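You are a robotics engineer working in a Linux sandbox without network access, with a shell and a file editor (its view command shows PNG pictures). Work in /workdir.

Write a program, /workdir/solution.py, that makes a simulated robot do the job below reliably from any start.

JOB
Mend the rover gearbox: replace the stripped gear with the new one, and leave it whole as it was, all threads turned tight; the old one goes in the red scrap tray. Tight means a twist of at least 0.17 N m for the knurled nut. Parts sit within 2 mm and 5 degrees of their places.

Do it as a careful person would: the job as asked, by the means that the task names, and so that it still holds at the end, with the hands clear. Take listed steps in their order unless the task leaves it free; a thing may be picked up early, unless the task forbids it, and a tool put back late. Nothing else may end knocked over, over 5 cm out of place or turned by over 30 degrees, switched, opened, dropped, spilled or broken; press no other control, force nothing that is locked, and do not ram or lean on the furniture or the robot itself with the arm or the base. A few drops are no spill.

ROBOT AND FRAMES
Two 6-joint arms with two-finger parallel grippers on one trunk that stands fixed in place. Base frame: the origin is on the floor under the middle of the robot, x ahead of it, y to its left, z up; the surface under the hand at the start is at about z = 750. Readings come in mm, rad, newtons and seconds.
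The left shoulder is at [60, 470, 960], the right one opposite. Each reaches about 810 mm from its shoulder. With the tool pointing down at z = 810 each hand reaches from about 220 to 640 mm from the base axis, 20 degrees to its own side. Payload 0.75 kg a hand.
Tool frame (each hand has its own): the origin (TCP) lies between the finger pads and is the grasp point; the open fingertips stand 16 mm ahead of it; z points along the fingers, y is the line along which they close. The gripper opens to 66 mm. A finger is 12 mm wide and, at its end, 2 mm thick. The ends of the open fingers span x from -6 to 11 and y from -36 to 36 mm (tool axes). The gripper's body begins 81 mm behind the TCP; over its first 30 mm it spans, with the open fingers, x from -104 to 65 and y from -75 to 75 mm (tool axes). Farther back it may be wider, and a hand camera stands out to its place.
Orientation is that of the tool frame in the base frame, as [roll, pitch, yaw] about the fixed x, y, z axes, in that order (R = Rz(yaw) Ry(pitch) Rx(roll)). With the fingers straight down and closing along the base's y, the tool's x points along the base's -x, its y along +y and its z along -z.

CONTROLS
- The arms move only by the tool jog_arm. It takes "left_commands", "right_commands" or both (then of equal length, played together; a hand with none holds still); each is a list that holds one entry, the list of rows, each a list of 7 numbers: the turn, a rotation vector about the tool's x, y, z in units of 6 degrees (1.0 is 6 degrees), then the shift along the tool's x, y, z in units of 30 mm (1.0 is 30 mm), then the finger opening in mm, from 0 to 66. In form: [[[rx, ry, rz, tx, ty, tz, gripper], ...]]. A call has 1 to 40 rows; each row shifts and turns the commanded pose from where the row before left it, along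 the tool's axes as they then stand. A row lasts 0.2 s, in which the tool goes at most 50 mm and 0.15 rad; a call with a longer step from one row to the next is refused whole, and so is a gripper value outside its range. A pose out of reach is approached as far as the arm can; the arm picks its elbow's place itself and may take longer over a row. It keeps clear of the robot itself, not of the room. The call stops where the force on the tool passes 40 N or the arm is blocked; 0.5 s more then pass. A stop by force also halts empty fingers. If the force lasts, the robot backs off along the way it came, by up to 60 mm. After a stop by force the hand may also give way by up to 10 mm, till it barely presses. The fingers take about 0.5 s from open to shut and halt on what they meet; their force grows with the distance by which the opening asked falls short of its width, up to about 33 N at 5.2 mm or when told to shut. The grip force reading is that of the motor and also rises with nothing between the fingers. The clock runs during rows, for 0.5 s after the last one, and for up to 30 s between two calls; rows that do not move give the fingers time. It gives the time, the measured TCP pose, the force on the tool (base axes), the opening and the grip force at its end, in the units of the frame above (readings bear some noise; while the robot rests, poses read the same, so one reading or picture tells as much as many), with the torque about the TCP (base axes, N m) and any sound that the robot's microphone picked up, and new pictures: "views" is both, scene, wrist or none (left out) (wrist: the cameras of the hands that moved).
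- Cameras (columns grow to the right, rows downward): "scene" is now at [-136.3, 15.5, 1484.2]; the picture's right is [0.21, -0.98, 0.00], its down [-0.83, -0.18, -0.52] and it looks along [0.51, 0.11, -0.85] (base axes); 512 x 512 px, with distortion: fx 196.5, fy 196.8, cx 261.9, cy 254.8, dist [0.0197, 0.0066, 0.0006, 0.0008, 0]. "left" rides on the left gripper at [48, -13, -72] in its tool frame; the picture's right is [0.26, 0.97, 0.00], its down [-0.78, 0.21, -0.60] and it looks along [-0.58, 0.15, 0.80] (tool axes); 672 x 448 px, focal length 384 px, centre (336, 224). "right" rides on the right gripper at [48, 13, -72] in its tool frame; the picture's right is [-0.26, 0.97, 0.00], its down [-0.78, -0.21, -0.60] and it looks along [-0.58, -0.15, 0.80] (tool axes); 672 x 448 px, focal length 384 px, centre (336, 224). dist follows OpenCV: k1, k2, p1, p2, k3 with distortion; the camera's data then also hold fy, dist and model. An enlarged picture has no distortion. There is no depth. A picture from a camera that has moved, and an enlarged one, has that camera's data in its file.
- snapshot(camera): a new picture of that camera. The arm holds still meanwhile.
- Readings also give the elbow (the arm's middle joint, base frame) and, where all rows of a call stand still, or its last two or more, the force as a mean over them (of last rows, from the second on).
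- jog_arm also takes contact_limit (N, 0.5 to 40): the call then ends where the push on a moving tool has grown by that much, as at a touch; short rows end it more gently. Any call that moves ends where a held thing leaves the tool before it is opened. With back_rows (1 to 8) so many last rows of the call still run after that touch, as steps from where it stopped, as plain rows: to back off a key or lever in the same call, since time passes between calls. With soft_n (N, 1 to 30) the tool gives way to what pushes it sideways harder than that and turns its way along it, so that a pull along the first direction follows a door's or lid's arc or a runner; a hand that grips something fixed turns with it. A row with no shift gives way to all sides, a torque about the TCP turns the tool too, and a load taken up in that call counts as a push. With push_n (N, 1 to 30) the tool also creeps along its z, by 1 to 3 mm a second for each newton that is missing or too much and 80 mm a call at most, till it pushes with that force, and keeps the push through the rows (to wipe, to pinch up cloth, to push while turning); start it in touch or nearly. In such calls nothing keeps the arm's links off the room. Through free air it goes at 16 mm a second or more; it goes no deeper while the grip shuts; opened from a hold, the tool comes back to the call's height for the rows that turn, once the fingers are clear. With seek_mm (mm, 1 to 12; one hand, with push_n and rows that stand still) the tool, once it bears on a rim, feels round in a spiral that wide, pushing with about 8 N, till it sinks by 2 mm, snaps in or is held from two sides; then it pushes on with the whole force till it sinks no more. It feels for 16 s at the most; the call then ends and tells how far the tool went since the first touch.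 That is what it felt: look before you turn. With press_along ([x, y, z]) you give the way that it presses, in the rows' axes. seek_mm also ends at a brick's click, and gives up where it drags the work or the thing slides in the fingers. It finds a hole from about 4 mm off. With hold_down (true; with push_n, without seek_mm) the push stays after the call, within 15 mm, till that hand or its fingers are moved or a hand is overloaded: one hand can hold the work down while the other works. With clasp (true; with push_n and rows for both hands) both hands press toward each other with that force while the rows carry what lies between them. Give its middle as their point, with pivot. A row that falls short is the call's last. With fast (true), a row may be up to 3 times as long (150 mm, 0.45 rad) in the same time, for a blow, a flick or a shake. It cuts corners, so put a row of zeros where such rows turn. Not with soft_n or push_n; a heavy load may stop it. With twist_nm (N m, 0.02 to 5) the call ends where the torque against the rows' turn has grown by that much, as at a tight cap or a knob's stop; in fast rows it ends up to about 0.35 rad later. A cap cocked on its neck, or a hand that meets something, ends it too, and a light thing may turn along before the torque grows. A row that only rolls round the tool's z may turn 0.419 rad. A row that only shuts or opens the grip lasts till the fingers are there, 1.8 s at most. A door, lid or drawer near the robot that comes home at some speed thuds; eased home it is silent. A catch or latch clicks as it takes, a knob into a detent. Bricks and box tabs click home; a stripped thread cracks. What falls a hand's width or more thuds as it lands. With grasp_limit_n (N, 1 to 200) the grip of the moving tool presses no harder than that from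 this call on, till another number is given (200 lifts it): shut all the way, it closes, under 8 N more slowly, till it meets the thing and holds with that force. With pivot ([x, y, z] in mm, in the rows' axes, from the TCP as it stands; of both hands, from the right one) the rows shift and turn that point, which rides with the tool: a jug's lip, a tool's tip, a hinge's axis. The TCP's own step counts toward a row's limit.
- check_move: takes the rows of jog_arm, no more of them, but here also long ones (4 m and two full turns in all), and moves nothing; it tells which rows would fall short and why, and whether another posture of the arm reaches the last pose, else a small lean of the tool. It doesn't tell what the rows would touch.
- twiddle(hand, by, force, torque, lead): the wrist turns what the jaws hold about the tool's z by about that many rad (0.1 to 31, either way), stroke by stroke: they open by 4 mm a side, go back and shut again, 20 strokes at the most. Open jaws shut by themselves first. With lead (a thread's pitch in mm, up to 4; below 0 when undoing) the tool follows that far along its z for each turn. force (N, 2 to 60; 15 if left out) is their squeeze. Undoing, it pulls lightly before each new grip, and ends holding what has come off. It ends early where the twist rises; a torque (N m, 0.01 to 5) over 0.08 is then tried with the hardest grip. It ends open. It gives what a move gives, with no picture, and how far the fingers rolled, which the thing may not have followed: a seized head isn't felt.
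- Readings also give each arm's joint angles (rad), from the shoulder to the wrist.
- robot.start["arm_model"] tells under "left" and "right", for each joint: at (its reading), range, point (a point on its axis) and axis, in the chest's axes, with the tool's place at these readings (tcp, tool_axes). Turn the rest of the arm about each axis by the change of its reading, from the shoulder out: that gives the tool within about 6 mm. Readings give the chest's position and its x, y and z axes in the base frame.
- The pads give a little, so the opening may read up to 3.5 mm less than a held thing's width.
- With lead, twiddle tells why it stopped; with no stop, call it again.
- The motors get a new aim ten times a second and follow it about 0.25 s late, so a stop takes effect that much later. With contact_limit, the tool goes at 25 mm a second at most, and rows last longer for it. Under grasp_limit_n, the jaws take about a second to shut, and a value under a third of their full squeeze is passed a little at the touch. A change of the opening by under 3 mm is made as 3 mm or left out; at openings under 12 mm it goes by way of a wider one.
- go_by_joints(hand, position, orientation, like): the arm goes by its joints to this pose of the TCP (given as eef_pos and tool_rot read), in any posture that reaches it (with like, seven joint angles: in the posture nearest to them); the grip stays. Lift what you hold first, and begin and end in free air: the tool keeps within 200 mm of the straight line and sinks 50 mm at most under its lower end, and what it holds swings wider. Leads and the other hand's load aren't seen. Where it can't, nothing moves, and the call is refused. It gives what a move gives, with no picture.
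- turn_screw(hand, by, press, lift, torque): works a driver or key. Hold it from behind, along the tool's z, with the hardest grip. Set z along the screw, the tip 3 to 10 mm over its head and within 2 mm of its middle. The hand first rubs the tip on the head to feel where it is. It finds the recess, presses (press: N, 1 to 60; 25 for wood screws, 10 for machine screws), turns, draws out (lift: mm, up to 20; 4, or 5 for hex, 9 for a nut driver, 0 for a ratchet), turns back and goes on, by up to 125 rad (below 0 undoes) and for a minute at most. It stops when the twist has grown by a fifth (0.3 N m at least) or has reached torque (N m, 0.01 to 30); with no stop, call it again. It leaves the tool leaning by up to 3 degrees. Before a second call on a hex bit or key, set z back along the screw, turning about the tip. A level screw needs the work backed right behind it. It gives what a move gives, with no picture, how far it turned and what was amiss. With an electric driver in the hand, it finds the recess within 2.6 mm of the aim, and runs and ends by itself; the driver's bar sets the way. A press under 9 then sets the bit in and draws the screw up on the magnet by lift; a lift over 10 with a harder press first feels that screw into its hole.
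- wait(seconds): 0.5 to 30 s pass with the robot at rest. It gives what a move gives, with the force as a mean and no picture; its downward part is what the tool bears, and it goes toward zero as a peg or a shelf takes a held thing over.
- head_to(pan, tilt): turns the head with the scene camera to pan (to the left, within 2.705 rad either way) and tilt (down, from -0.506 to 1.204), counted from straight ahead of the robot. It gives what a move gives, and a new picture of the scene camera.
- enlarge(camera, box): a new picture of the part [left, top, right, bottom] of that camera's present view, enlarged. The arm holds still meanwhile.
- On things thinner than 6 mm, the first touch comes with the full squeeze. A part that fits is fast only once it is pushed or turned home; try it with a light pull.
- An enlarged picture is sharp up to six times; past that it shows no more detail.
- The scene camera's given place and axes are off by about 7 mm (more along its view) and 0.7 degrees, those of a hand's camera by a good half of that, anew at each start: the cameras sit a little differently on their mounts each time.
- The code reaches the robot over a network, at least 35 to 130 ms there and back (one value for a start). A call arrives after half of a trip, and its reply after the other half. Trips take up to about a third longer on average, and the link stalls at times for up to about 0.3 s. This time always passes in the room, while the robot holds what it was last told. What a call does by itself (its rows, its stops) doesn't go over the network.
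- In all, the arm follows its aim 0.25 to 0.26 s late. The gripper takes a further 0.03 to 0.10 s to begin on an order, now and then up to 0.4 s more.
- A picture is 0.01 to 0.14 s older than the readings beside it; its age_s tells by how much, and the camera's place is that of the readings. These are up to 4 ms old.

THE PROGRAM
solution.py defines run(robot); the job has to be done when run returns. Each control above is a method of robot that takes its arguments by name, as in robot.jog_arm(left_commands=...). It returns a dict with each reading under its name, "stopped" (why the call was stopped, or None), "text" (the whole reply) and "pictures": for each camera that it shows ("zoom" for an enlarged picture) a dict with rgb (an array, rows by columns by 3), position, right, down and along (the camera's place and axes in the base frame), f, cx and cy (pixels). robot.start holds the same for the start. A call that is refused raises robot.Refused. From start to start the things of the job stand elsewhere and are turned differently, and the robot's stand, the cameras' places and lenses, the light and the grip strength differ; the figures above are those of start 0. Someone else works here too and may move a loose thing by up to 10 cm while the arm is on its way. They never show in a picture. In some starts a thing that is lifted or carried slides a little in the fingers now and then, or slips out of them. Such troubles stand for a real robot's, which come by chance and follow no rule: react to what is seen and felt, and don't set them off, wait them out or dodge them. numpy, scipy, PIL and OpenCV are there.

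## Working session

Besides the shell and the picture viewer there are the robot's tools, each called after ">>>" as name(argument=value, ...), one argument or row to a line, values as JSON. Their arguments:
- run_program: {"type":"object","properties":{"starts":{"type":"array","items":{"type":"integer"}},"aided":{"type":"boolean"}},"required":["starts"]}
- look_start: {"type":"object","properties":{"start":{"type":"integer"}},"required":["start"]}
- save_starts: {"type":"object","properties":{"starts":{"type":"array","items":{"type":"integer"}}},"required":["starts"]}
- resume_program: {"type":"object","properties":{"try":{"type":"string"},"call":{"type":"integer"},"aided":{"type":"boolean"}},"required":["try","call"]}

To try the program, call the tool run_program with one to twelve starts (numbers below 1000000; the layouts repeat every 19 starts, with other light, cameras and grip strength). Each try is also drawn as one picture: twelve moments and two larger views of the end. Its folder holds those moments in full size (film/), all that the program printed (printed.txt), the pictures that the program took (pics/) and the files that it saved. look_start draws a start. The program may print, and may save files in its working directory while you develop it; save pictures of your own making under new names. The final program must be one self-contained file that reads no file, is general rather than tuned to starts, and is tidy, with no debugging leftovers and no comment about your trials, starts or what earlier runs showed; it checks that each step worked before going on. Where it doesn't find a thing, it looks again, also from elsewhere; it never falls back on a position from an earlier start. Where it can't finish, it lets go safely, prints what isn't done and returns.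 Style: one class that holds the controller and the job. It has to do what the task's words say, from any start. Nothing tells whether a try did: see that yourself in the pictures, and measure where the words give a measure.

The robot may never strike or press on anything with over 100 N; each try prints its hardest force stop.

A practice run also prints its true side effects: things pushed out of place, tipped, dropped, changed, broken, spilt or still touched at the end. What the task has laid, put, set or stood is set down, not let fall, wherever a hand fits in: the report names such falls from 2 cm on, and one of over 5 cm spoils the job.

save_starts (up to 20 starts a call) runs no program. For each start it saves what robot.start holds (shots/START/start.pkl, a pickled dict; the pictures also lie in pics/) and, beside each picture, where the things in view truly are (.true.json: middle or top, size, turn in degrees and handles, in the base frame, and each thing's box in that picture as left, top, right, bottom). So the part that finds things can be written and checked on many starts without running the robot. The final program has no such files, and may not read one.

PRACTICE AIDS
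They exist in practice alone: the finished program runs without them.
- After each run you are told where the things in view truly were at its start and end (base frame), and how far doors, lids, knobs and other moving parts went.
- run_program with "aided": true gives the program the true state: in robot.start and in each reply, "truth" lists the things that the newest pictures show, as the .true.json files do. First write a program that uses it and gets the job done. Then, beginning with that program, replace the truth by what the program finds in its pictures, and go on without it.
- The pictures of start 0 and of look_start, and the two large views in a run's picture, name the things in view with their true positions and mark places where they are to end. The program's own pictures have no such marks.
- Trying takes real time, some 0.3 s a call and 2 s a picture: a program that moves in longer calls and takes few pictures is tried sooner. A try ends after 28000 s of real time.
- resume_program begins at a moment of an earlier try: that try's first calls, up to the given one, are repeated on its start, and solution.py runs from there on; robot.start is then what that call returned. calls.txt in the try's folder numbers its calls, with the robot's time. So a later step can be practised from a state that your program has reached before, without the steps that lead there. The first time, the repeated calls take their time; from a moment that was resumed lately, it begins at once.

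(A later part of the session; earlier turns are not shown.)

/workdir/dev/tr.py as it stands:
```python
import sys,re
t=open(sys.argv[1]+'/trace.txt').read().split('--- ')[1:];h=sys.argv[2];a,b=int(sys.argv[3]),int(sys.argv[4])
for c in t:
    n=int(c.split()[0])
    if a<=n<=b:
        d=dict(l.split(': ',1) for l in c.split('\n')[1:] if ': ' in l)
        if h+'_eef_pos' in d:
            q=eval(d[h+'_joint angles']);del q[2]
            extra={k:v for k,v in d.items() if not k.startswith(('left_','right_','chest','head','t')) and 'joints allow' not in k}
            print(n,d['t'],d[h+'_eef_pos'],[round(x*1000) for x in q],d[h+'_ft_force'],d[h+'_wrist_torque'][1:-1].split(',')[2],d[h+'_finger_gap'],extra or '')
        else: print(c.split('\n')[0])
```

```bash
cd /workdir; head -c 11000 runs/013_start3/log.txt; echo ======; grep -v "^  *File\|^    " runs/013_start17/log.txt | sed -n '/CHECK found/,$p' | cut -c1-190 | sed -n 28,75p
```

```text
## 5 get_bearings ['right']
7  sight r OK 170 0.48 [1.28, 2.09, -3.82] [10.0, 1.9, -3.7] maha 1.7
8   jog6 r [-59.2, -70.3, 194.3] miss [1.0, 0.1, -10.7] [-0.7, 0.5, 0.4] tilt [1.0, 1.6] yaw 46.2 gap 66.0 F [3.9, 6.3, 0.4] 0.05 lag [0.0, 0.0, 0.0] t 12.7
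9  sight r OK 140 0.38 [-0.11, 0.12, 0.11] [2.2, -0.3, 1.3] maha 3.4
## 9 get_bearings ['left']
10   jog14 r [-147.8, -510.7, 267.6] miss [1.1, 2.4, 1.3] [0.8, 0.1, 0.0] tilt [-1.5, 2.3] yaw -4.4 gap 66.0 F [2.5, 1.4, 0.4] -0.07 lag [0.0, 0.0, 0.0] t 16.4
12  sight l OK 248 0.67 [2.24, -0.37, -1.69] [8.7, 11.3, -3.2] maha 0.9
13   jog7 l [-56.7, 70.7, 200.9] miss [3.3, 0.7, -4.1] [0.7, 0.2, -0.2] tilt [-0.2, 0.7] yaw -46.1 gap 66.0 F [3.4, -3.4, 0.0] -0.04 lag [0.0, 0.0, 0.0] t 22.0
14  sight l OK 192 0.56 [0.09, 0.37, 0.12] [-0.0, 1.2, -2.0] maha 1.7
## 14 find ['scrap tray']
15   jog8 l [-141.8, 323.8, 258.8] miss [1.4, -3.6, 0.7] [-0.6, -0.2, -0.3] tilt [-1.2, 1.0] yaw -1.8 gap 66.0 F [2.6, -0.7, 0.5] 0.06 lag [0.0, 0.0, 0.0] t 24.6
16  fit scrap tray OK 65 0.51 [41.9, -225.7, -6.3] yaw 7.1 tilt [0.3, 0.1] from [37.4, -224.4, 0.0]
      truth [([38.0, -225.0, 0.0], -173.0, 0)]
16  fit scrap tray -- 33 0.26 [43.4, -238.7, 4.4] yaw 97.5 tilt [-0.0, 0.0] from [37.4, -224.4, 0.0]
## 16 find ['new gear']
17  fit new gear -- 3 0.12 [68.4, -68.4, 1.5] yaw 2.3 tilt [-0.0, 0.0] from [68.0, -69.0, 0.0]
17  fit new gear -- 3 0.13 [67.2, 92.5, 0.0] yaw -1.1 tilt [-0.0, -0.0] from [67.0, 93.0, 0.0]
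17  fit new gear OK 76 0.58 [-91.3, 11.5, 0.8] yaw -4.9 tilt [-0.1, -0.0] from [-91.0, 12.0, 0.0]
      truth [([-91.0, 12.0, -0.5], -88.0, 0)]
17  fit new gear -- 0 0.0 [67.0, -10.0, 0.0] yaw -0.0 tilt [-0.0, 0.0] from [67.0, -10.0, 0.0]
17  fit new gear -- 0 0.0 [55.0, 26.0, 0.0] yaw -0.0 tilt [-0.0, 0.0] from [55.0, 26.0, 0.0]
17  fit new gear -- 10 0.21 [78.4, -76.0, -2.0] yaw 0.2 tilt [-0.0, 0.1] from [79.0, -79.0, 0.0]
17  fit new gear -- 28 0.23 [197.6, -167.0, 2.2] yaw -1.6 tilt [-0.0, 0.0] from [197.0, -167.0, 0.0]
17  fit new gear -- 30 0.24 [203.0, -64.3, -0.2] yaw 3.7 tilt [-0.0, 0.0] from [203.0, -64.0, 0.0]
17  fit new gear -- 19 0.16 [297.4, -161.3, 1.4] yaw 4.5 tilt [0.0, 0.0] from [297.0, -162.0, 0.0]
17  fit new gear -- 22 0.18 [258.1, 212.6, 1.1] yaw 2.0 tilt [0.0, 0.0] from [258.0, 212.0, 0.0]
CHECK found call 17 t 24.6
## 18 plan ['cover']
##   -> ('left', 0.0) 0.0 s
## 18 free_spot ['', 'left', 'cover', [3.5, 0.0, 17.5]]
##   -> [-116.0, 178.0, 0.0] 0.1 s
## 18 free_spot ['', 'left', 'left nut', [0.0, 0.0, 18.5], '']
##   -> [-20.0, 310.0, 0.0] 0.1 s
## 18 unscrew ['left', 'left nut']
19   jog10 l [0.9, 73.6, 157.2] miss [0.9, 1.6, 2.5] [-0.2, -0.1, 0.6] tilt [0.1, -0.2] yaw -38.7 gap 40.0 F [-1.1, 0.7, -0.1] 0.06 lag [0.0, 0.0, 0.0] t 28.9
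20  sight l OK 99 0.52 [0.08, 0.08, 0.06] [1.0, 1.2, 0.2] maha 1.1
20  fit left nut OK 42 0.83 [-0.1, 71.7, 99.5] yaw 0.0 tilt [-0.0, -0.0] from [0.0, 72.0, 99.2]
      truth [([0.0, 72.0, 99.0], -90.0, 0), ([0.0, -72.0, 99.0], -90.0, 0)]
## 20 approach ['left', [-0.1, 71.7, 125.7], '']
21   jog5 l [0.7, 68.9, 131.4] miss [0.9, -2.8, 5.7] [-0.6, -0.5, -0.2] tilt [0.5, -0.6] yaw -39.4 gap 40.0 F [0.3, -0.3, 2.1] 0.07 lag [0.0, 0.0, 0.0] t 30.8
22   jog5 l [0.2, 70.3, 126.6] miss [0.3, -1.4, 0.9] [-0.4, -0.4, -0.3] tilt [0.4, -0.4] yaw -39.5 gap 40.0 F [-0.1, 0.0, 0.8] 0.0 lag [-0.8, 2.9, -5.7] t 32.3
##   -> approach True
23  sight l OK 88 0.56 [-0.08, 0.03, 0.09] [0.7, 0.5, -0.1] maha 0.6
23  fit left nut OK 38 0.76 [-0.1, 71.8, 99.2] yaw 0.0 tilt [-0.0, -0.0] from [-0.1, 71.7, 99.5]
      truth [([0.0, 72.0, 99.0], -90.0, 0), ([0.0, -72.0, 99.0], -90.0, 0)]
## 23 approach ['left', [-0.1, 71.8, 119.7], '']
24   jog5 l [0.2, 71.2, 118.9] miss [0.2, -0.6, -0.8] [-0.5, -0.6, -0.3] tilt [0.6, -0.5] yaw -39.5 gap 40.0 F [1.0, -0.3, 1.5] 0.03 lag [-0.8, 2.9, -6.6] t 34.2
25   jog5 l [-0.2, 72.0, 119.5] miss [-0.1, 0.2, -0.2] [0.2, 0.1, -0.2] tilt [-0.1, 0.2] yaw -39.3 gap 40.0 F [0.5, -0.6, 0.7] 0.0 lag [-1.0, 3.5, -5.8] t 35.8
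##   -> approach True
26   jog9 l [-0.4, 72.0, 117.6] miss [-0.2, 1.4, -2.9] [0.4, 0.3, 1.0] tilt [-0.2, 0.3] yaw 150.3 gap 34.9 F [-0.8, 0.3, 0.5] 0.03 lag [-1.0, 3.5, -5.6] t 38.3
27   jog17 l [-0.6, 73.3, 117.6] miss [-0.2, 1.0, -1.4] [0.1, 0.5, -0.4] tilt [-0.6, 0.2] yaw 127.0 gap 23.8 F [-2.3, 1.8, 5.0] -0.06 lag [-1.0, 3.5, -5.6] t 42.5
28   jog16 l [-0.4, 72.5, 117.0] miss [-0.1, 1.8, -3.4] [0.3, 0.4, 0.9] tilt [-0.3, 0.2] yaw 150.2 gap 34.8 F [0.3, -0.2, 1.0] 0.04 lag [-1.0, 3.5, -5.6] t 46.4
29   jog17 l [-0.4, 73.5, 116.7] miss [0.0, 1.2, -2.3] [0.2, 0.4, -0.7] tilt [-0.6, 0.3] yaw 126.8 gap 23.6 F [-2.1, 0.8, 2.8] -0.07 lag [-1.0, 3.5, -5.6] t 50.6
30   jog16 l [0.5, 72.5, 117.6] miss [0.7, 1.8, -2.9] [0.3, 0.2, 1.2] tilt [-0.1, 0.2] yaw 150.4 gap 34.6 F [-0.8, -0.2, 0.7] 0.08 lag [-1.0, 3.5, -5.6] t 54.3
31   jog17 l [-1.0, 72.8, 116.7] miss [-0.5, 0.5, -2.3] [0.2, 0.4, -0.6] tilt [-0.6, 0.3] yaw 126.8 gap 23.2 F [-0.2, -1.0, 2.3] -0.07 lag [-1.0, 3.5, -5.6] t 58.5
32   jog16 l [0.2, 72.7, 117.6] miss [0.4, 2.1, -2.9] [0.4, 0.3, 0.8] tilt [-0.2, 0.3] yaw 150.0 gap 35.2 F [-1.1, -0.9, 0.4] 0.07 lag [-1.0, 3.5, -5.6] t 62.2
33   jog17 l [-0.6, 73.7, 116.1] miss [-0.2, 1.4, -2.9] [0.2, 0.4, -0.7] tilt [-0.6, 0.3] yaw 126.8 gap 23.6 F [-0.4, 0.0, 6.1] -0.06 lag [-1.0, 3.5, -5.6] t 66.3
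34   jog16 l [-0.0, 72.9, 117.0] miss [0.2, 2.3, -3.4] [0.4, 0.3, 0.9] tilt [-0.2, 0.3] yaw 150.2 gap 35.5 F [-1.6, 2.0, 0.8] 0.03 lag [-1.0, 3.5, -5.6] t 70.3
35   jog17 l [-0.4, 73.5, 116.7] miss [0.0, 1.2, -2.3] [0.2, 0.4, -0.4] tilt [-0.6, 0.3] yaw 127.0 gap 23.8 F [-1.7, -0.2, 5.1] -0.05 lag [-1.0, 3.5, -5.6] t 74.4
36   jog16 l [-0.4, 72.5, 117.0] miss [-0.1, 1.8, -3.4] [0.3, 0.4, 0.9] tilt [-0.3, 0.2] yaw 150.2 gap 34.8 F [0.3, 1.0, 0.5] 0.07 lag [-1.0, 3.5, -5.6] t 78.4
37   jog17 l [-0.9, 73.9, 116.1] miss [-0.5, 1.7, -2.9] [0.2, 0.5, -0.5] tilt [-0.7, 0.4] yaw 126.9 gap 23.6 F [-2.4, 0.3, 6.7] -0.03 lag [-1.0, 3.5, -5.6] t 82.5
38   jog9 l [-0.2, 73.6, 116.3] miss [-0.1, 1.8, -3.4] [0.3, 0.4, 1.1] tilt [-0.4, 0.2] yaw -40.5 gap 39.6 F [0.5, -0.2, 0.5] 0.02 lag [-1.0, 3.5, -5.6] t 85.1
## 38 approach ['left', [-0.1, 71.8, 129.4], '']
39   jog5 l [0.1, 73.4, 129.4] miss [0.2, 1.7, 0.0] [0.1, 0.2, -0.1] tilt [-0.2, 0.1] yaw -39.3 gap 39.6 F [0.2, 0.1, 1.6] -0.06 lag [-1.0, 3.5, -5.6] t 86.6
##   -> approach True
40  sight l OK 89 0.56 [-0.15, -0.09, -0.04] [0.3, -0.9, 0.7] maha 1.0
40  fit left nut OK 41 0.82 [-0.0, 72.6, 104.4] yaw 0.0 tilt [0.0, -0.0] from [-0.1, 71.8, 104.9]
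      truth [([0.0, 72.0, 105.0], 133.0, 0), ([0.0, -72.0, 99.0], -90.0, 0)]
## 40 approach ['left', [-0.0, 72.6, 122.9], '']
41   jog5 l [0.2, 72.6, 123.0] miss [0.2, -0.0, 0.2] [-0.1, 0.1, -0.0] tilt [-0.1, -0.1] yaw -39.1 gap 39.6 F [0.0, -0.3, 1.0] -0.02 lag [-1.0, 3.5, -5.7] t 88.4
##   -> approach True
42   jog9 l [0.1, 72.1, 121.1] miss [0.3, 0.6, -2.5] [0.1, 0.1, 0.8] tilt [-0.1, 0.0] yaw 150.1 gap 34.6 F [0.4, -1.1, 0.8] 0.08 lag [-1.0, 3.5, -5.8] t 90.9
43   jog17 l [-0.9, 73.0, 120.2] miss [-0.5, -0.2, -1.9] [0.1, 0.2, -0.8] tilt [-0.4, 0.3] yaw 126.7 gap 23.2 F [-1.1, -0.6, 1.1] -0.06 lag [-1.0, 3.5, -5.8] t 95.1
44   jog3 l [-5.5, 76.8, 122.6] miss [-4.6, 3.8, -15.6] [1.3, 1.5, 0.3] tilt [-2.0, 1.6] yaw 127.0 gap 23.2 F [0.9, 0.1, -1.6] 0.04 lag [-1.0, 3.5, -5.8] t 96.2
45   jog1 l [-0.3, 72.5, 121.0] miss [0.6, -0.5, 0.8] [-0.1, -0.1, 0.3] tilt [-0.3, 0.2] yaw 127.0 gap 23.2 F [1.0, -0.2, 0.8] 0.05 lag [-1.0, 3.5, -5.8] t 97.0
46   jog9 l [-1.5, 73.9, 118.1] miss [-1.0, 1.5, -2.9] [0.3, 0.5, 0.7] tilt [-0.7, 0.4] yaw -40.8 gap 40.4 F [-0.8, 1.2, 0.8] 0.04 lag [-1.0, 3.5, -5.8] t 99.5
## 46 approach ['left', [-0.0, 72.6, 128.9], '']
47   jog5 l [0.3, 73.0, 127.8] miss [0.3, 0.5, -1.0] [0.1, 0.2, -0.2] tilt [-0.2, 0.1] yaw -39.3 gap 40.4 F [0.4, -0.9, 1.5] 0.0 lag [-1.0, 3.5, -5.8] t 101.1
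##   -> approach True
48  sight l OK 85 0.55 [-0.06, 0.03, -0.05] [-0.2, -0.3, 0.3] maha 0.4
48  fit left nut OK 40 0.8 [0.3, 72.2, 104.9] yaw 0.0 tilt [0.0, -0.0] from [-0.0, 72.6, 104.4]
      truth [([0.0, 72.0, 105.0], 110.0, 0), ([0.0, -72.0, 99.0], -90.0, 0)]
## 48 approach ['left', [0.3, 72.2, 123.4], '']
49   jog5 l [0.5, 72.2, 123.8] miss [0.1, 0.0, 0.5] [0.2, 0.1, -0.2] tilt [-0.1, 0.2] yaw -39.2 gap 40.4 F [0.0, 0.2, 1.8] -0.04 lag [-1.0, 3.5, -4.8] t 102.9
##   -> approach True
50   jog9 l [-1.4, 72.5, 120.6] miss [-1.6, 1.4, -3.5] [0.4, 0.3, 0.8] tilt [-0.3, 0.3] yaw 150.1 gap 35.2 F [-0.4, 0.4, 0.6] 0.09 lag [-1.0, 3.5, -5.3] t 105.3
51 jog_arm STOPPED stopped in row 14 (left hand): the held thing left the tool; the commanded pose is now the measured one
51   jog17 l [-16.6, 59.7, 120.7] miss [0.0, 0.0, 0.0] [0.0, 0.0, 0.0] tilt [-1.6, -0.2] yaw 51.3 gap 0.0 F [1.0, -0.9, -0.5] 0.06 lag [-1.0, 3.5, -5.3] t 109.2
52   jog3 l [-22.2, 64.5, 124.4] miss [-5.6, 4.9, -14.3] [1.3, 1.5, -0.2] tilt [-3.1, 1.0] yaw 51.1 gap 0.0 F [0.8, -1.2, -2.3] 0.02 lag [-1.0, 3.5, -5.3] t 110.3
## raised unscrew LookupError('the left nut slipped from the fingers')
Traceback (most recent call last):
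  File "solution.py", line 1214, in run
    j.unscrew(a, nut); j.set_down(a, spot); j.check('off_' + nut.name[0])
    ~~~~~~~~~^^^^^^^^
  File "solution.py", line 1146, in f
    try: r = inner(self, *a, **k)
             ~~~~~^^^^^^^^^^^^^^^
  File "solution.py", line 1046, in unscrew
    self.move(arm, shifted(tool, UP * 18), step=6)
    ~~~~~~~~~^^^^^^^^^^^^^^^^^^^^^^^^^^^^^^^^^^^^^
  File "solution.py", line 617, in move
    return self.jog(arm, [row for pose in poses for row in self.rows_to(arm, self.reaching(arm, pose), step)])
           ~~~~~~~~^^^^^^^^^^^^^^^^^^^^^^^^^^^^^^^^^^^^^^^^^^^^^^^^^^^^^^^^^^^^^^^^^^^^^^^^^^^^^^^^^^^^^^^^^^^
  File "solution.py", line 1109, in jog
    try: return GearboxRepair.jog(self, arm, rows, **o)
                ~~~~~~~~~~~~~~~~~^^^^^^^^^^^^^^^^^^^^^^
  File "solution.py", line 608, in jog
    self.lose(arm)
    ~~~~~~~~~^^^^^
  File "solution.py", line 614, in lose
    raise LookupError(f"the {part.name} slipped from the fingers")
LookupError: the left nut slipped from the fingers

======
32   jog16 l [-0.1, 72.8, 115.7] miss [-0.1, 0.6, -3.8] [-0.3, -0.3, 0.4] tilt [0.2, -0.2] yaw 137.0 gap 35.3 F [1.3, -1.1, 0.8] 0.07 lag [-1.0, 2.7, -5.8] t 59.6
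33   jog17 l [0.1, 72.7, 116.7] miss [-0.3, 0.6, -3.4] [-0.2, -0.1, -0.7] tilt [0.1, -0.2] yaw 114.0 gap 23.8 F [-0.7, 0.6, 3.8] -0.07 lag [-1.0, 2.7, -5.8] t 63.8
34   jog16 l [-0.7, 72.0, 114.7] miss [-0.7, -0.1, -4.8] [-0.3, -0.3, 0.6] tilt [0.2, -0.2] yaw 137.2 gap 34.6 F [0.2, -1.8, 1.7] 0.05 lag [-1.0, 2.7, -5.8] t 67.7
35   jog17 l [0.2, 72.6, 115.7] miss [-0.1, 0.4, -4.5] [-0.2, -0.1, -0.7] tilt [0.1, -0.2] yaw 114.0 gap 23.8 F [-0.7, -1.7, 3.1] -0.03 lag [-1.0, 2.7, -5.8] t 71.9
36   jog16 l [0.1, 72.6, 114.5] miss [0.1, 0.4, -5.0] [-0.2, -0.2, 0.8] tilt [0.2, -0.1] yaw 137.3 gap 34.6 F [-0.2, 0.7, 1.0] 0.02 lag [-1.0, 2.7, -5.8] t 75.9
37   jog17 l [0.2, 72.6, 115.7] miss [-0.1, 0.4, -4.5] [-0.2, -0.1, -0.9] tilt [0.1, -0.2] yaw 113.8 gap 23.4 F [0.5, -0.9, 2.6] -0.09 lag [-1.0, 2.7, -5.8] t 80.2
38   jog16 l [-1.0, 74.0, 114.5] miss [-1.0, 1.8, -5.0] [0.2, 0.1, 0.6] tilt [-0.1, 0.3] yaw 137.2 gap 35.3 F [-1.2, 1.8, 0.3] 0.05 lag [-1.0, 2.7, -5.8] t 84.2
39   jog17 l [-0.6, 73.0, 116.1] miss [-0.9, 0.8, -4.0] [-0.2, 0.0, -0.3] tilt [-0.1, -0.1] yaw 114.4 gap 23.1 F [-4.0, 2.9, 6.6] -0.11 lag [-1.0, 2.7, -5.8] t 88.5
40   jog9 l [-0.1, 73.6, 115.2] miss [-0.3, 1.6, -4.5] [0.0, -0.2, 0.9] tilt [0.2, 0.0] yaw -53.5 gap 40.2 F [-0.4, 1.3, 0.0] 0.06 lag [-1.0, 2.7, -5.8] t 91.1
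## 40 approach ['left', [0.2, 72.0, 129.2], '']
41   jog6 l [-0.2, 72.8, 129.5] miss [-0.3, 0.8, 0.4] [-0.5, -0.3, -0.5] tilt [0.3, -0.5] yaw -53.1 gap 40.2 F [0.2, 1.0, 0.9] 0.0 lag [-1.0, 2.7, -5.8] t 92.8
##   -> approach True
42  sight l OK 55 0.49 [-0.07, -0.08, 0.07] [0.5, 0.4, 0.7] maha 0.6
42  fit left nut OK 36 0.71 [-0.1, 71.8, 104.3] yaw 0.0 tilt [0.0, -0.0] from [0.2, 72.0, 104.7]
## 42 approach ['left', [-0.1, 71.8, 122.8], '']
43   jog6 l [0.3, 72.6, 122.5] miss [0.5, 0.8, -0.3] [-0.4, -0.3, -0.3] tilt [0.3, -0.4] yaw -52.9 gap 40.2 F [-0.1, -1.2, 1.6] -0.04 lag [-1.0, 2.7, -6.2] t 94.9
44   jog6 l [0.7, 72.4, 121.9] miss [0.8, 0.6, -0.9] [-0.2, -0.2, 0.1] tilt [0.2, -0.2] yaw -52.6 gap 40.2 F [0.2, 0.0, 1.5] -0.01 lag [-1.5, 1.9, -5.9] t 96.7
45   jog6 l [-1.2, 69.7, 124.2] miss [-1.0, -2.1, 1.4] [-0.7, -0.4, -0.1] tilt [0.4, -0.7] yaw -52.8 gap 40.2 F [-0.3, -1.1, 0.6] -0.04 lag [-2.3, 1.3, -5.0] t 98.5
46   jog6 l [-0.9, 71.9, 123.3] miss [-0.7, 0.1, 0.5] [-0.5, -0.3, 0.0] tilt [0.3, -0.5] yaw -52.6 gap 40.2 F [0.0, 0.2, 0.4] 0.01 lag [-1.3, 3.4, -6.5] t 100.2
47   jog6 l [0.3, 71.9, 122.6] miss [0.4, 0.1, -0.2] [-0.4, -0.5, -0.1] tilt [0.5, -0.4] yaw -52.7 gap 40.2 F [0.0, -0.2, 1.2] 0.03 lag [-0.6, 3.3, -6.9] t 102.0
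##   -> approach True
48   jog9 l [-0.6, 74.1, 117.9] miss [-0.3, 2.1, -4.7] [-0.4, -0.3, 0.9] tilt [0.3, -0.2] yaw 137.4 gap 35.3 F [-0.5, 0.2, 0.1] 0.06 lag [-0.6, 3.3, -6.7] t 104.5
49   jog17 l [0.3, 73.8, 118.9] miss [0.4, 2.0, -4.3] [-0.3, -0.1, -0.5] tilt [0.0, -0.2] yaw 114.1 gap 23.4 F [-0.3, 0.4, 2.8] -0.05 lag [-0.6, 3.3, -6.7] t 108.7
50   jog3 l [-0.1, 74.3, 120.0] miss [-0.4, 0.5, -16.9] [0.2, 0.2, 0.3] tilt [-0.2, -0.0] yaw 114.4 gap 23.4 F [1.2, -6.6, -2.6] 0.01 lag [-0.6, 3.3, -6.7] t 109.9
51   jog1 l [0.2, 74.0, 118.6] miss [-0.1, 0.1, -0.3] [-0.3, -0.2, 0.3] tilt [0.3, -0.6] yaw 114.4 gap 23.4 F [0.9, -2.6, 7.3] 0.04 lag [-0.6, 3.3, -6.7] t 110.8
52   jog9 l [-0.8, 75.8, 116.3] miss [-1.0, 2.0, -2.3] [-0.1, -0.2, 0.9] tilt [0.2, -0.4] yaw -53.3 gap 39.5 F [-0.8, 1.2, 1.3] 0.03 lag [-0.6, 3.3, -6.7] t 114.2
## 52 approach ['left', [-0.1, 71.8, 128.8], '']
53   jog6 l [0.8, 74.0, 128.2] miss [0.9, 2.2, -0.6] [-0.4, -0.3, 0.0] tilt [0.3, -0.4] yaw -52.6 gap 39.5 F [0.4, 0.7, 0.7] -0.04 lag [-0.6, 3.3, -6.7] t 116.0
54   jog6 l [-0.4, 70.3, 128.2] miss [-0.2, -1.5, -0.6] [-0.6, -0.3, 0.2] tilt [0.3, -0.6] yaw -52.4 gap 39.5 F [0.1, 0.7, 1.5] 0.05 lag [-1.5, 1.1, -6.1] t 117.7
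##   -> approach True
55  sight l OK 52 0.47 [0.04, 0.04, -0.06] [-0.5, 0.1, -0.4] maha 0.3
55  fit left nut OK 37 0.73 [0.9, 72.0, 105.3] yaw -0.0 tilt [0.0, 0.0] from [-0.1, 71.8, 104.3]
## 55 approach ['left', [0.9, 72.0, 123.8], '']
56   jog6 l [0.3, 70.8, 124.0] miss [-0.6, -1.2, 0.2] [-0.5, -0.3, 0.0] tilt [0.3, -0.5] yaw -52.6 gap 39.5 F [-0.3, -0.6, 0.2] -0.02 lag [-1.5, 1.1, -5.6] t 119.8
57   jog6 l [0.8, 71.9, 124.1] miss [-0.1, -0.1, 0.3] [-0.5, -0.4, -0.0] tilt [0.4, -0.5] yaw -52.6 gap 39.5 F [-0.7, 0.3, 1.3] 0.03 lag [-0.9, 2.3, -5.7] t 121.6
##   -> approach True
58   jog9 l [2.3, 73.2, 121.8] miss [1.6, 1.0, -1.8] [-0.5, -0.4, 0.9] tilt [0.3, -0.4] yaw 137.5 gap 34.6 F [0.8, -0.6, 0.4] 0.05 lag [-0.9, 2.3, -6.0] t 124.2
59   jog17 l [0.8, 72.0, 122.3] miss [-0.2, -0.1, -1.8] [-0.5, -0.3, -0.8] tilt [0.3, -0.4] yaw 113.9 gap 23.8 F [0.1, -1.0, 4.5] -0.05 lag [-0.9, 2.3, -6.0] t 128.3
60   jog3 l [-1.3, 74.8, 124.3] miss [-2.1, 2.8, -16.0] [1.0, 0.7, 0.3] tilt [-0.4, 0.5] yaw 114.2 gap 23.8 F [1.5, -1.7, -2.7] 0.05 lag [-0.9, 2.3, -6.0] t 129.5
61   jog1 l [0.3, 72.7, 122.2] miss [-0.5, 0.6, -0.1] [0.0, 0.0, 0.3] tilt [0.3, -0.4] yaw 114.2 gap 23.8 F [-1.4, 1.2, 9.7] 0.08 lag [-0.9, 2.3, -6.0] t 130.3
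62   jog9 l [-0.3, 73.3, 117.7] miss [-1.0, 1.4, -4.3] [-0.1, -0.1, 0.3] tilt [0.4, -0.6] yaw -54.0 gap 39.9 F [-1.1, 0.6, 0.7] 0.0 lag [-0.9, 2.3, -6.0] t 133.6
## 62 approach ['left', [0.9, 72.0, 129.8], '']
63   jog6 l [1.5, 72.6, 130.5] miss [0.6, 0.6, 0.7] [-0.4, -0.3, -0.3] tilt [0.3, -0.4] yaw -52.8 gap 39.9 F [-0.1, -0.7, 1.1] -0.03 lag [-0.9, 2.3, -6.0] t 135.3
##   -> approach True
64  sight l OK 54 0.47 [-0.09, -0.04, 0.05] [-0.0, -0.2, 0.6] maha 0.3
64  fit left nut OK 37 0.75 [0.2, 72.4, 104.6] yaw -0.0 tilt [-0.0, 0.0] from [0.9, 72.0, 105.3]
## 64 approach ['left', [0.2, 72.4, 123.1], '']
65   jog6 l [1.3, 73.1, 122.2] miss [1.1, 0.6, -0.9] [-0.5, -0.4, -0.1] tilt [0.4, -0.5] yaw -52.7 gap 39.9 F [-0.3, -0.9, 2.2] -0.01 lag [-0.9, 2.3, -6.8] t 137.3
```

```bash
cd /workdir && python3 dev/tr.py runs/012_start3 left 56 70 | cut -c1-330; python3 dev/tr.py runs/013_start3 left 49 52| cut -c1-330;  grep -v "^  *File\|^    [a-z~]" runs/013_start7/log.txt | cut -c1-190 | tail -34
```

```text
56 101.8 [418.5, 164.3, 881.3] [700, 476, 1501, 17, 1140, 2836] [-0.5, -0.7, 0.2]  -0.16 23.2 
57 102.7 [414.7, 167.7, 885.8] [698, 476, 1485, 17, 1190, 2840] [-0.4, -0.1, -1.8]  -0.08 23.2 
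58 103.7 [418.8, 164.5, 881.6] [698, 476, 1497, 17, 1141, 2840] [1.3, -0.6, 3.3]  -0.01 23.2 
59 107.2 [418.9, 165.3, 881.2] [698, 476, 1499, 16, 1141, -2843] [-0.3, 1.1, 1.4]  0.04 35.2 
60 111.1 [418.5, 164.3, 881.1] [700, 476, 1499, 17, 1141, 2827] [0.8, -1.3, 2.6]  -0.07 23.8 
61 snapshot {'camera': 'left'}
62 112.4 [418.6, 164.5, 881.1] [698, 476, 1499, 17, 1141, 2841] [-1.4, -0.4, 0.9]  0.02 23.2 
63 113.3 [414.6, 167.5, 885.9] [698, 476, 1484, 17, 1192, 2841] [0.1, -0.3, -2.2]  0.01 23.2 
64 114.2 [419.6, 163.6, 884.3] [698, 476, 1491, 17, 1150, 2841] [0.4, -0.6, 1.1]  -0.03 23.2 
65 117.8 [418.7, 165.9, 880.9] [698, 476, 1501, 14, 1141, -2840] [-2.3, 0.7, -0.2]  0.04 35.2 
66 121.8 [412.1, 153.3, 881.5] [721, 478, 1497, 30, 1131, 2049] [2.3, -1.8, -0.2]  0.06 22.1 {'stopped in row 15 (left hand)': 'the held thing left the tool; the commanded pose is now the measured one'}
67 snapshot {'camera': 'left'}
68 123.0 [410.4, 150.0, 880.8] [728, 478, 1499, 33, 1126, 2047] [2.1, -2.0, -0.3]  0.09 0.0 
69 124.0 [406.7, 153.7, 888.6] [728, 469, 1484, 31, 1178, 2047] [-0.3, 0.6, -1.3]  0.0 0.0 
70 124.7 [407.4, 153.5, 897.2] [728, 463, 1464, 31, 1206, 2047] [0.1, 0.9, -1.7]  0.04 0.0 
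49 102.9 [419.3, 164.5, 874.0] [700, 494, 1497, 14, 1134, 42] [0.0, 0.2, 1.8]  -0.04 40.4 
50 105.3 [418.0, 165.6, 869.9] [700, 496, 1508, 14, 1126, -2934] [-0.4, 0.4, 0.6]  0.09 35.2 
51 109.2 [401.7, 151.7, 870.4] [735, 492, 1511, 40, 1134, 1646] [1.0, -0.9, -0.5]  0.06 0.0 {'stopped in row 14 (left hand)': 'the held thing left the tool; the commanded pose is now the measured one'}
52 110.3 [396.6, 155.9, 874.5] [735, 485, 1510, 40, 1176, 1644] [0.8, -1.2, -2.3]  0.02 0.0 
41   jog6 l [0.3, 71.5, 121.8] miss [-0.0, -0.5, -1.5] [-0.2, -0.3, -0.2] tilt [0.3, -0.2] yaw -37.5 gap 40.2 F [0.2, -0.5, 1.1] 0.02 lag [0.4, 3.3, -5.3] t 90.9
42   jog6 l [0.8, 72.4, 124.2] miss [0.5, 0.4, 0.9] [-0.1, -0.2, -0.1] tilt [0.2, -0.1] yaw -37.4 gap 40.2 F [-0.4, -1.0, 1.1] 0.0 lag [0.4, 3.9, -3.8] t 92.7
43   jog6 l [0.4, 72.7, 124.3] miss [0.1, 0.7, 1.0] [-0.2, -0.4, -0.1] tilt [0.4, -0.2] yaw -37.4 gap 40.2 F [-0.2, -0.5, 1.6] 0.06 lag [-0.1, 3.5, -4.7] t 94.4
44   jog6 l [0.1, 71.6, 122.1] miss [-0.2, -0.4, -1.2] [-0.1, -0.2, -0.2] tilt [0.2, -0.1] yaw -37.5 gap 40.2 F [0.8, -0.3, 1.7] 0.0 lag [-0.2, 2.8, -5.6] t 96.2
##   -> approach True
45   jog9 l [0.3, 72.9, 119.0] miss [-0.3, 0.2, -4.2] [-0.0, -0.3, 0.6] tilt [0.2, 0.1] yaw 149.9 gap 35.2 F [0.4, -1.1, 0.2] 0.05 lag [-0.2, 2.8, -4.4] t 98.7
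46   jog17 l [-0.0, 73.2, 119.1] miss [-0.2, 0.9, -4.2] [-0.0, -0.1, -0.8] tilt [0.0, 0.0] yaw 126.5 gap 23.5 F [-0.6, -1.4, 3.3] -0.06 lag [-0.2, 2.8, -4.4] t 102.9
47   jog3 l [-3.9, 76.2, 121.7] miss [-3.9, 3.0, -15.4] [1.0, 1.3, 0.2] tilt [-1.3, 1.0] yaw 126.6 gap 23.5 F [-0.7, -0.2, -2.8] 0.0 lag [-0.2, 2.8, -4.4] t 104.1
48   jog1 l [-0.9, 73.9, 119.8] miss [-0.9, 0.7, 0.7] [0.1, 0.2, 0.3] tilt [-0.1, 0.2] yaw 126.7 gap 23.7 F [-0.5, -1.3, 7.8] 0.02 lag [-0.2, 2.8, -4.4] t 104.8
49   jog9 l [-2.0, 74.5, 116.2] miss [-2.1, 1.6, -3.0] [0.2, 0.2, 0.8] tilt [-0.1, 0.1] yaw -41.0 gap 39.8 F [-1.4, 0.4, 0.9] 0.03 lag [-0.2, 2.8, -4.4] t 107.4
## 49 approach ['left', [0.3, 72.0, 129.3], '']
50   jog6 l [-0.6, 72.7, 129.4] miss [-0.9, 0.7, 0.0] [0.0, -0.2, -0.3] tilt [0.2, 0.0] yaw -37.6 gap 39.8 F [-0.4, 0.7, 1.4] 0.0 lag [-0.2, 2.8, -4.4] t 109.2
##   -> approach True
51  sight l OK 80 0.51 [-0.02, 0.01, 0.07] [0.4, 0.4, 0.1] maha 0.2
51  fit left nut OK 43 0.86 [-0.0, 71.6, 104.8] yaw 0.0 tilt [0.0, -0.0] from [0.3, 72.0, 104.8]
      truth [([0.0, 72.0, 105.0], 34.0, 0), ([0.0, -72.0, 99.0], -90.0, 0)]
## 51 approach ['left', [-0.0, 71.6, 123.3], '']
52   jog6 l [-0.4, 71.4, 121.9] miss [-0.4, -0.2, -1.5] [0.0, -0.2, -0.1] tilt [0.2, 0.0] yaw -37.5 gap 39.8 F [-0.5, -0.3, 1.4] 0.02 lag [-0.2, 2.8, -4.5] t 111.3
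53   jog6 l [0.1, 70.6, 124.8] miss [0.1, -1.1, 1.5] [-0.2, -0.3, -0.2] tilt [0.3, -0.2] yaw -37.6 gap 39.8 F [0.6, 0.0, 1.4] -0.01 lag [0.2, 3.0, -3.0] t 113.0
54   jog6 l [-1.2, 71.5, 124.2] miss [-1.1, -0.1, 0.9] [-0.2, -0.3, -0.0] tilt [0.3, -0.2] yaw -37.4 gap 39.8 F [1.0, -0.5, 2.0] 0.04 lag [0.1, 4.1, -4.5] t 114.8
55   jog6 l [0.7, 70.9, 123.8] miss [0.7, -0.7, 0.5] [-0.3, -0.3, 0.0] tilt [0.3, -0.3] yaw -37.3 gap 39.8 F [0.7, -0.6, 0.4] 0.04 lag [1.3, 4.1, -5.4] t 116.6
56   jog6 l [0.2, 71.8, 122.8] miss [0.2, 0.1, -0.5] [-0.2, -0.3, -0.1] tilt [0.3, -0.2] yaw -37.5 gap 39.8 F [0.6, 0.0, 2.0] 0.02 lag [0.6, 4.9, -5.9] t 118.3
##   -> approach True
57   jog9 l [-0.7, 73.3, 119.2] miss [-1.0, 1.1, -4.0] [-0.0, -0.1, 0.8] tilt [0.0, 0.1] yaw 150.0 gap 34.7 F [-1.6, 1.7, -0.3] 0.04 lag [0.6, 4.9, -5.4] t 120.9
58 jog_arm STOPPED stopped in row 13 (left hand): the held thing left the tool; the commanded pose is now the measured one
58   jog17 l [9.9, 77.7, 120.2] miss [0.0, 0.0, 0.0] [0.0, 0.0, 0.0] tilt [1.2, -0.5] yaw 32.3 gap 0.0 F [-1.7, 1.3, -1.7] 0.05 lag [0.6, 4.9, -5.4] t 124.7
59   jog3 l [8.8, 81.2, 123.3] miss [-1.2, 3.4, -14.9] [0.4, 0.6, -0.1] tilt [0.7, -0.0] yaw 32.2 gap 0.0 F [2.1, -1.2, -1.1] 0.01 lag [0.6, 4.9, -5.4] t 125.9
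## raised unscrew LookupError('the left nut slipped from the fingers')
Traceback (most recent call last):
LookupError: the left nut slipped from the fingers
```

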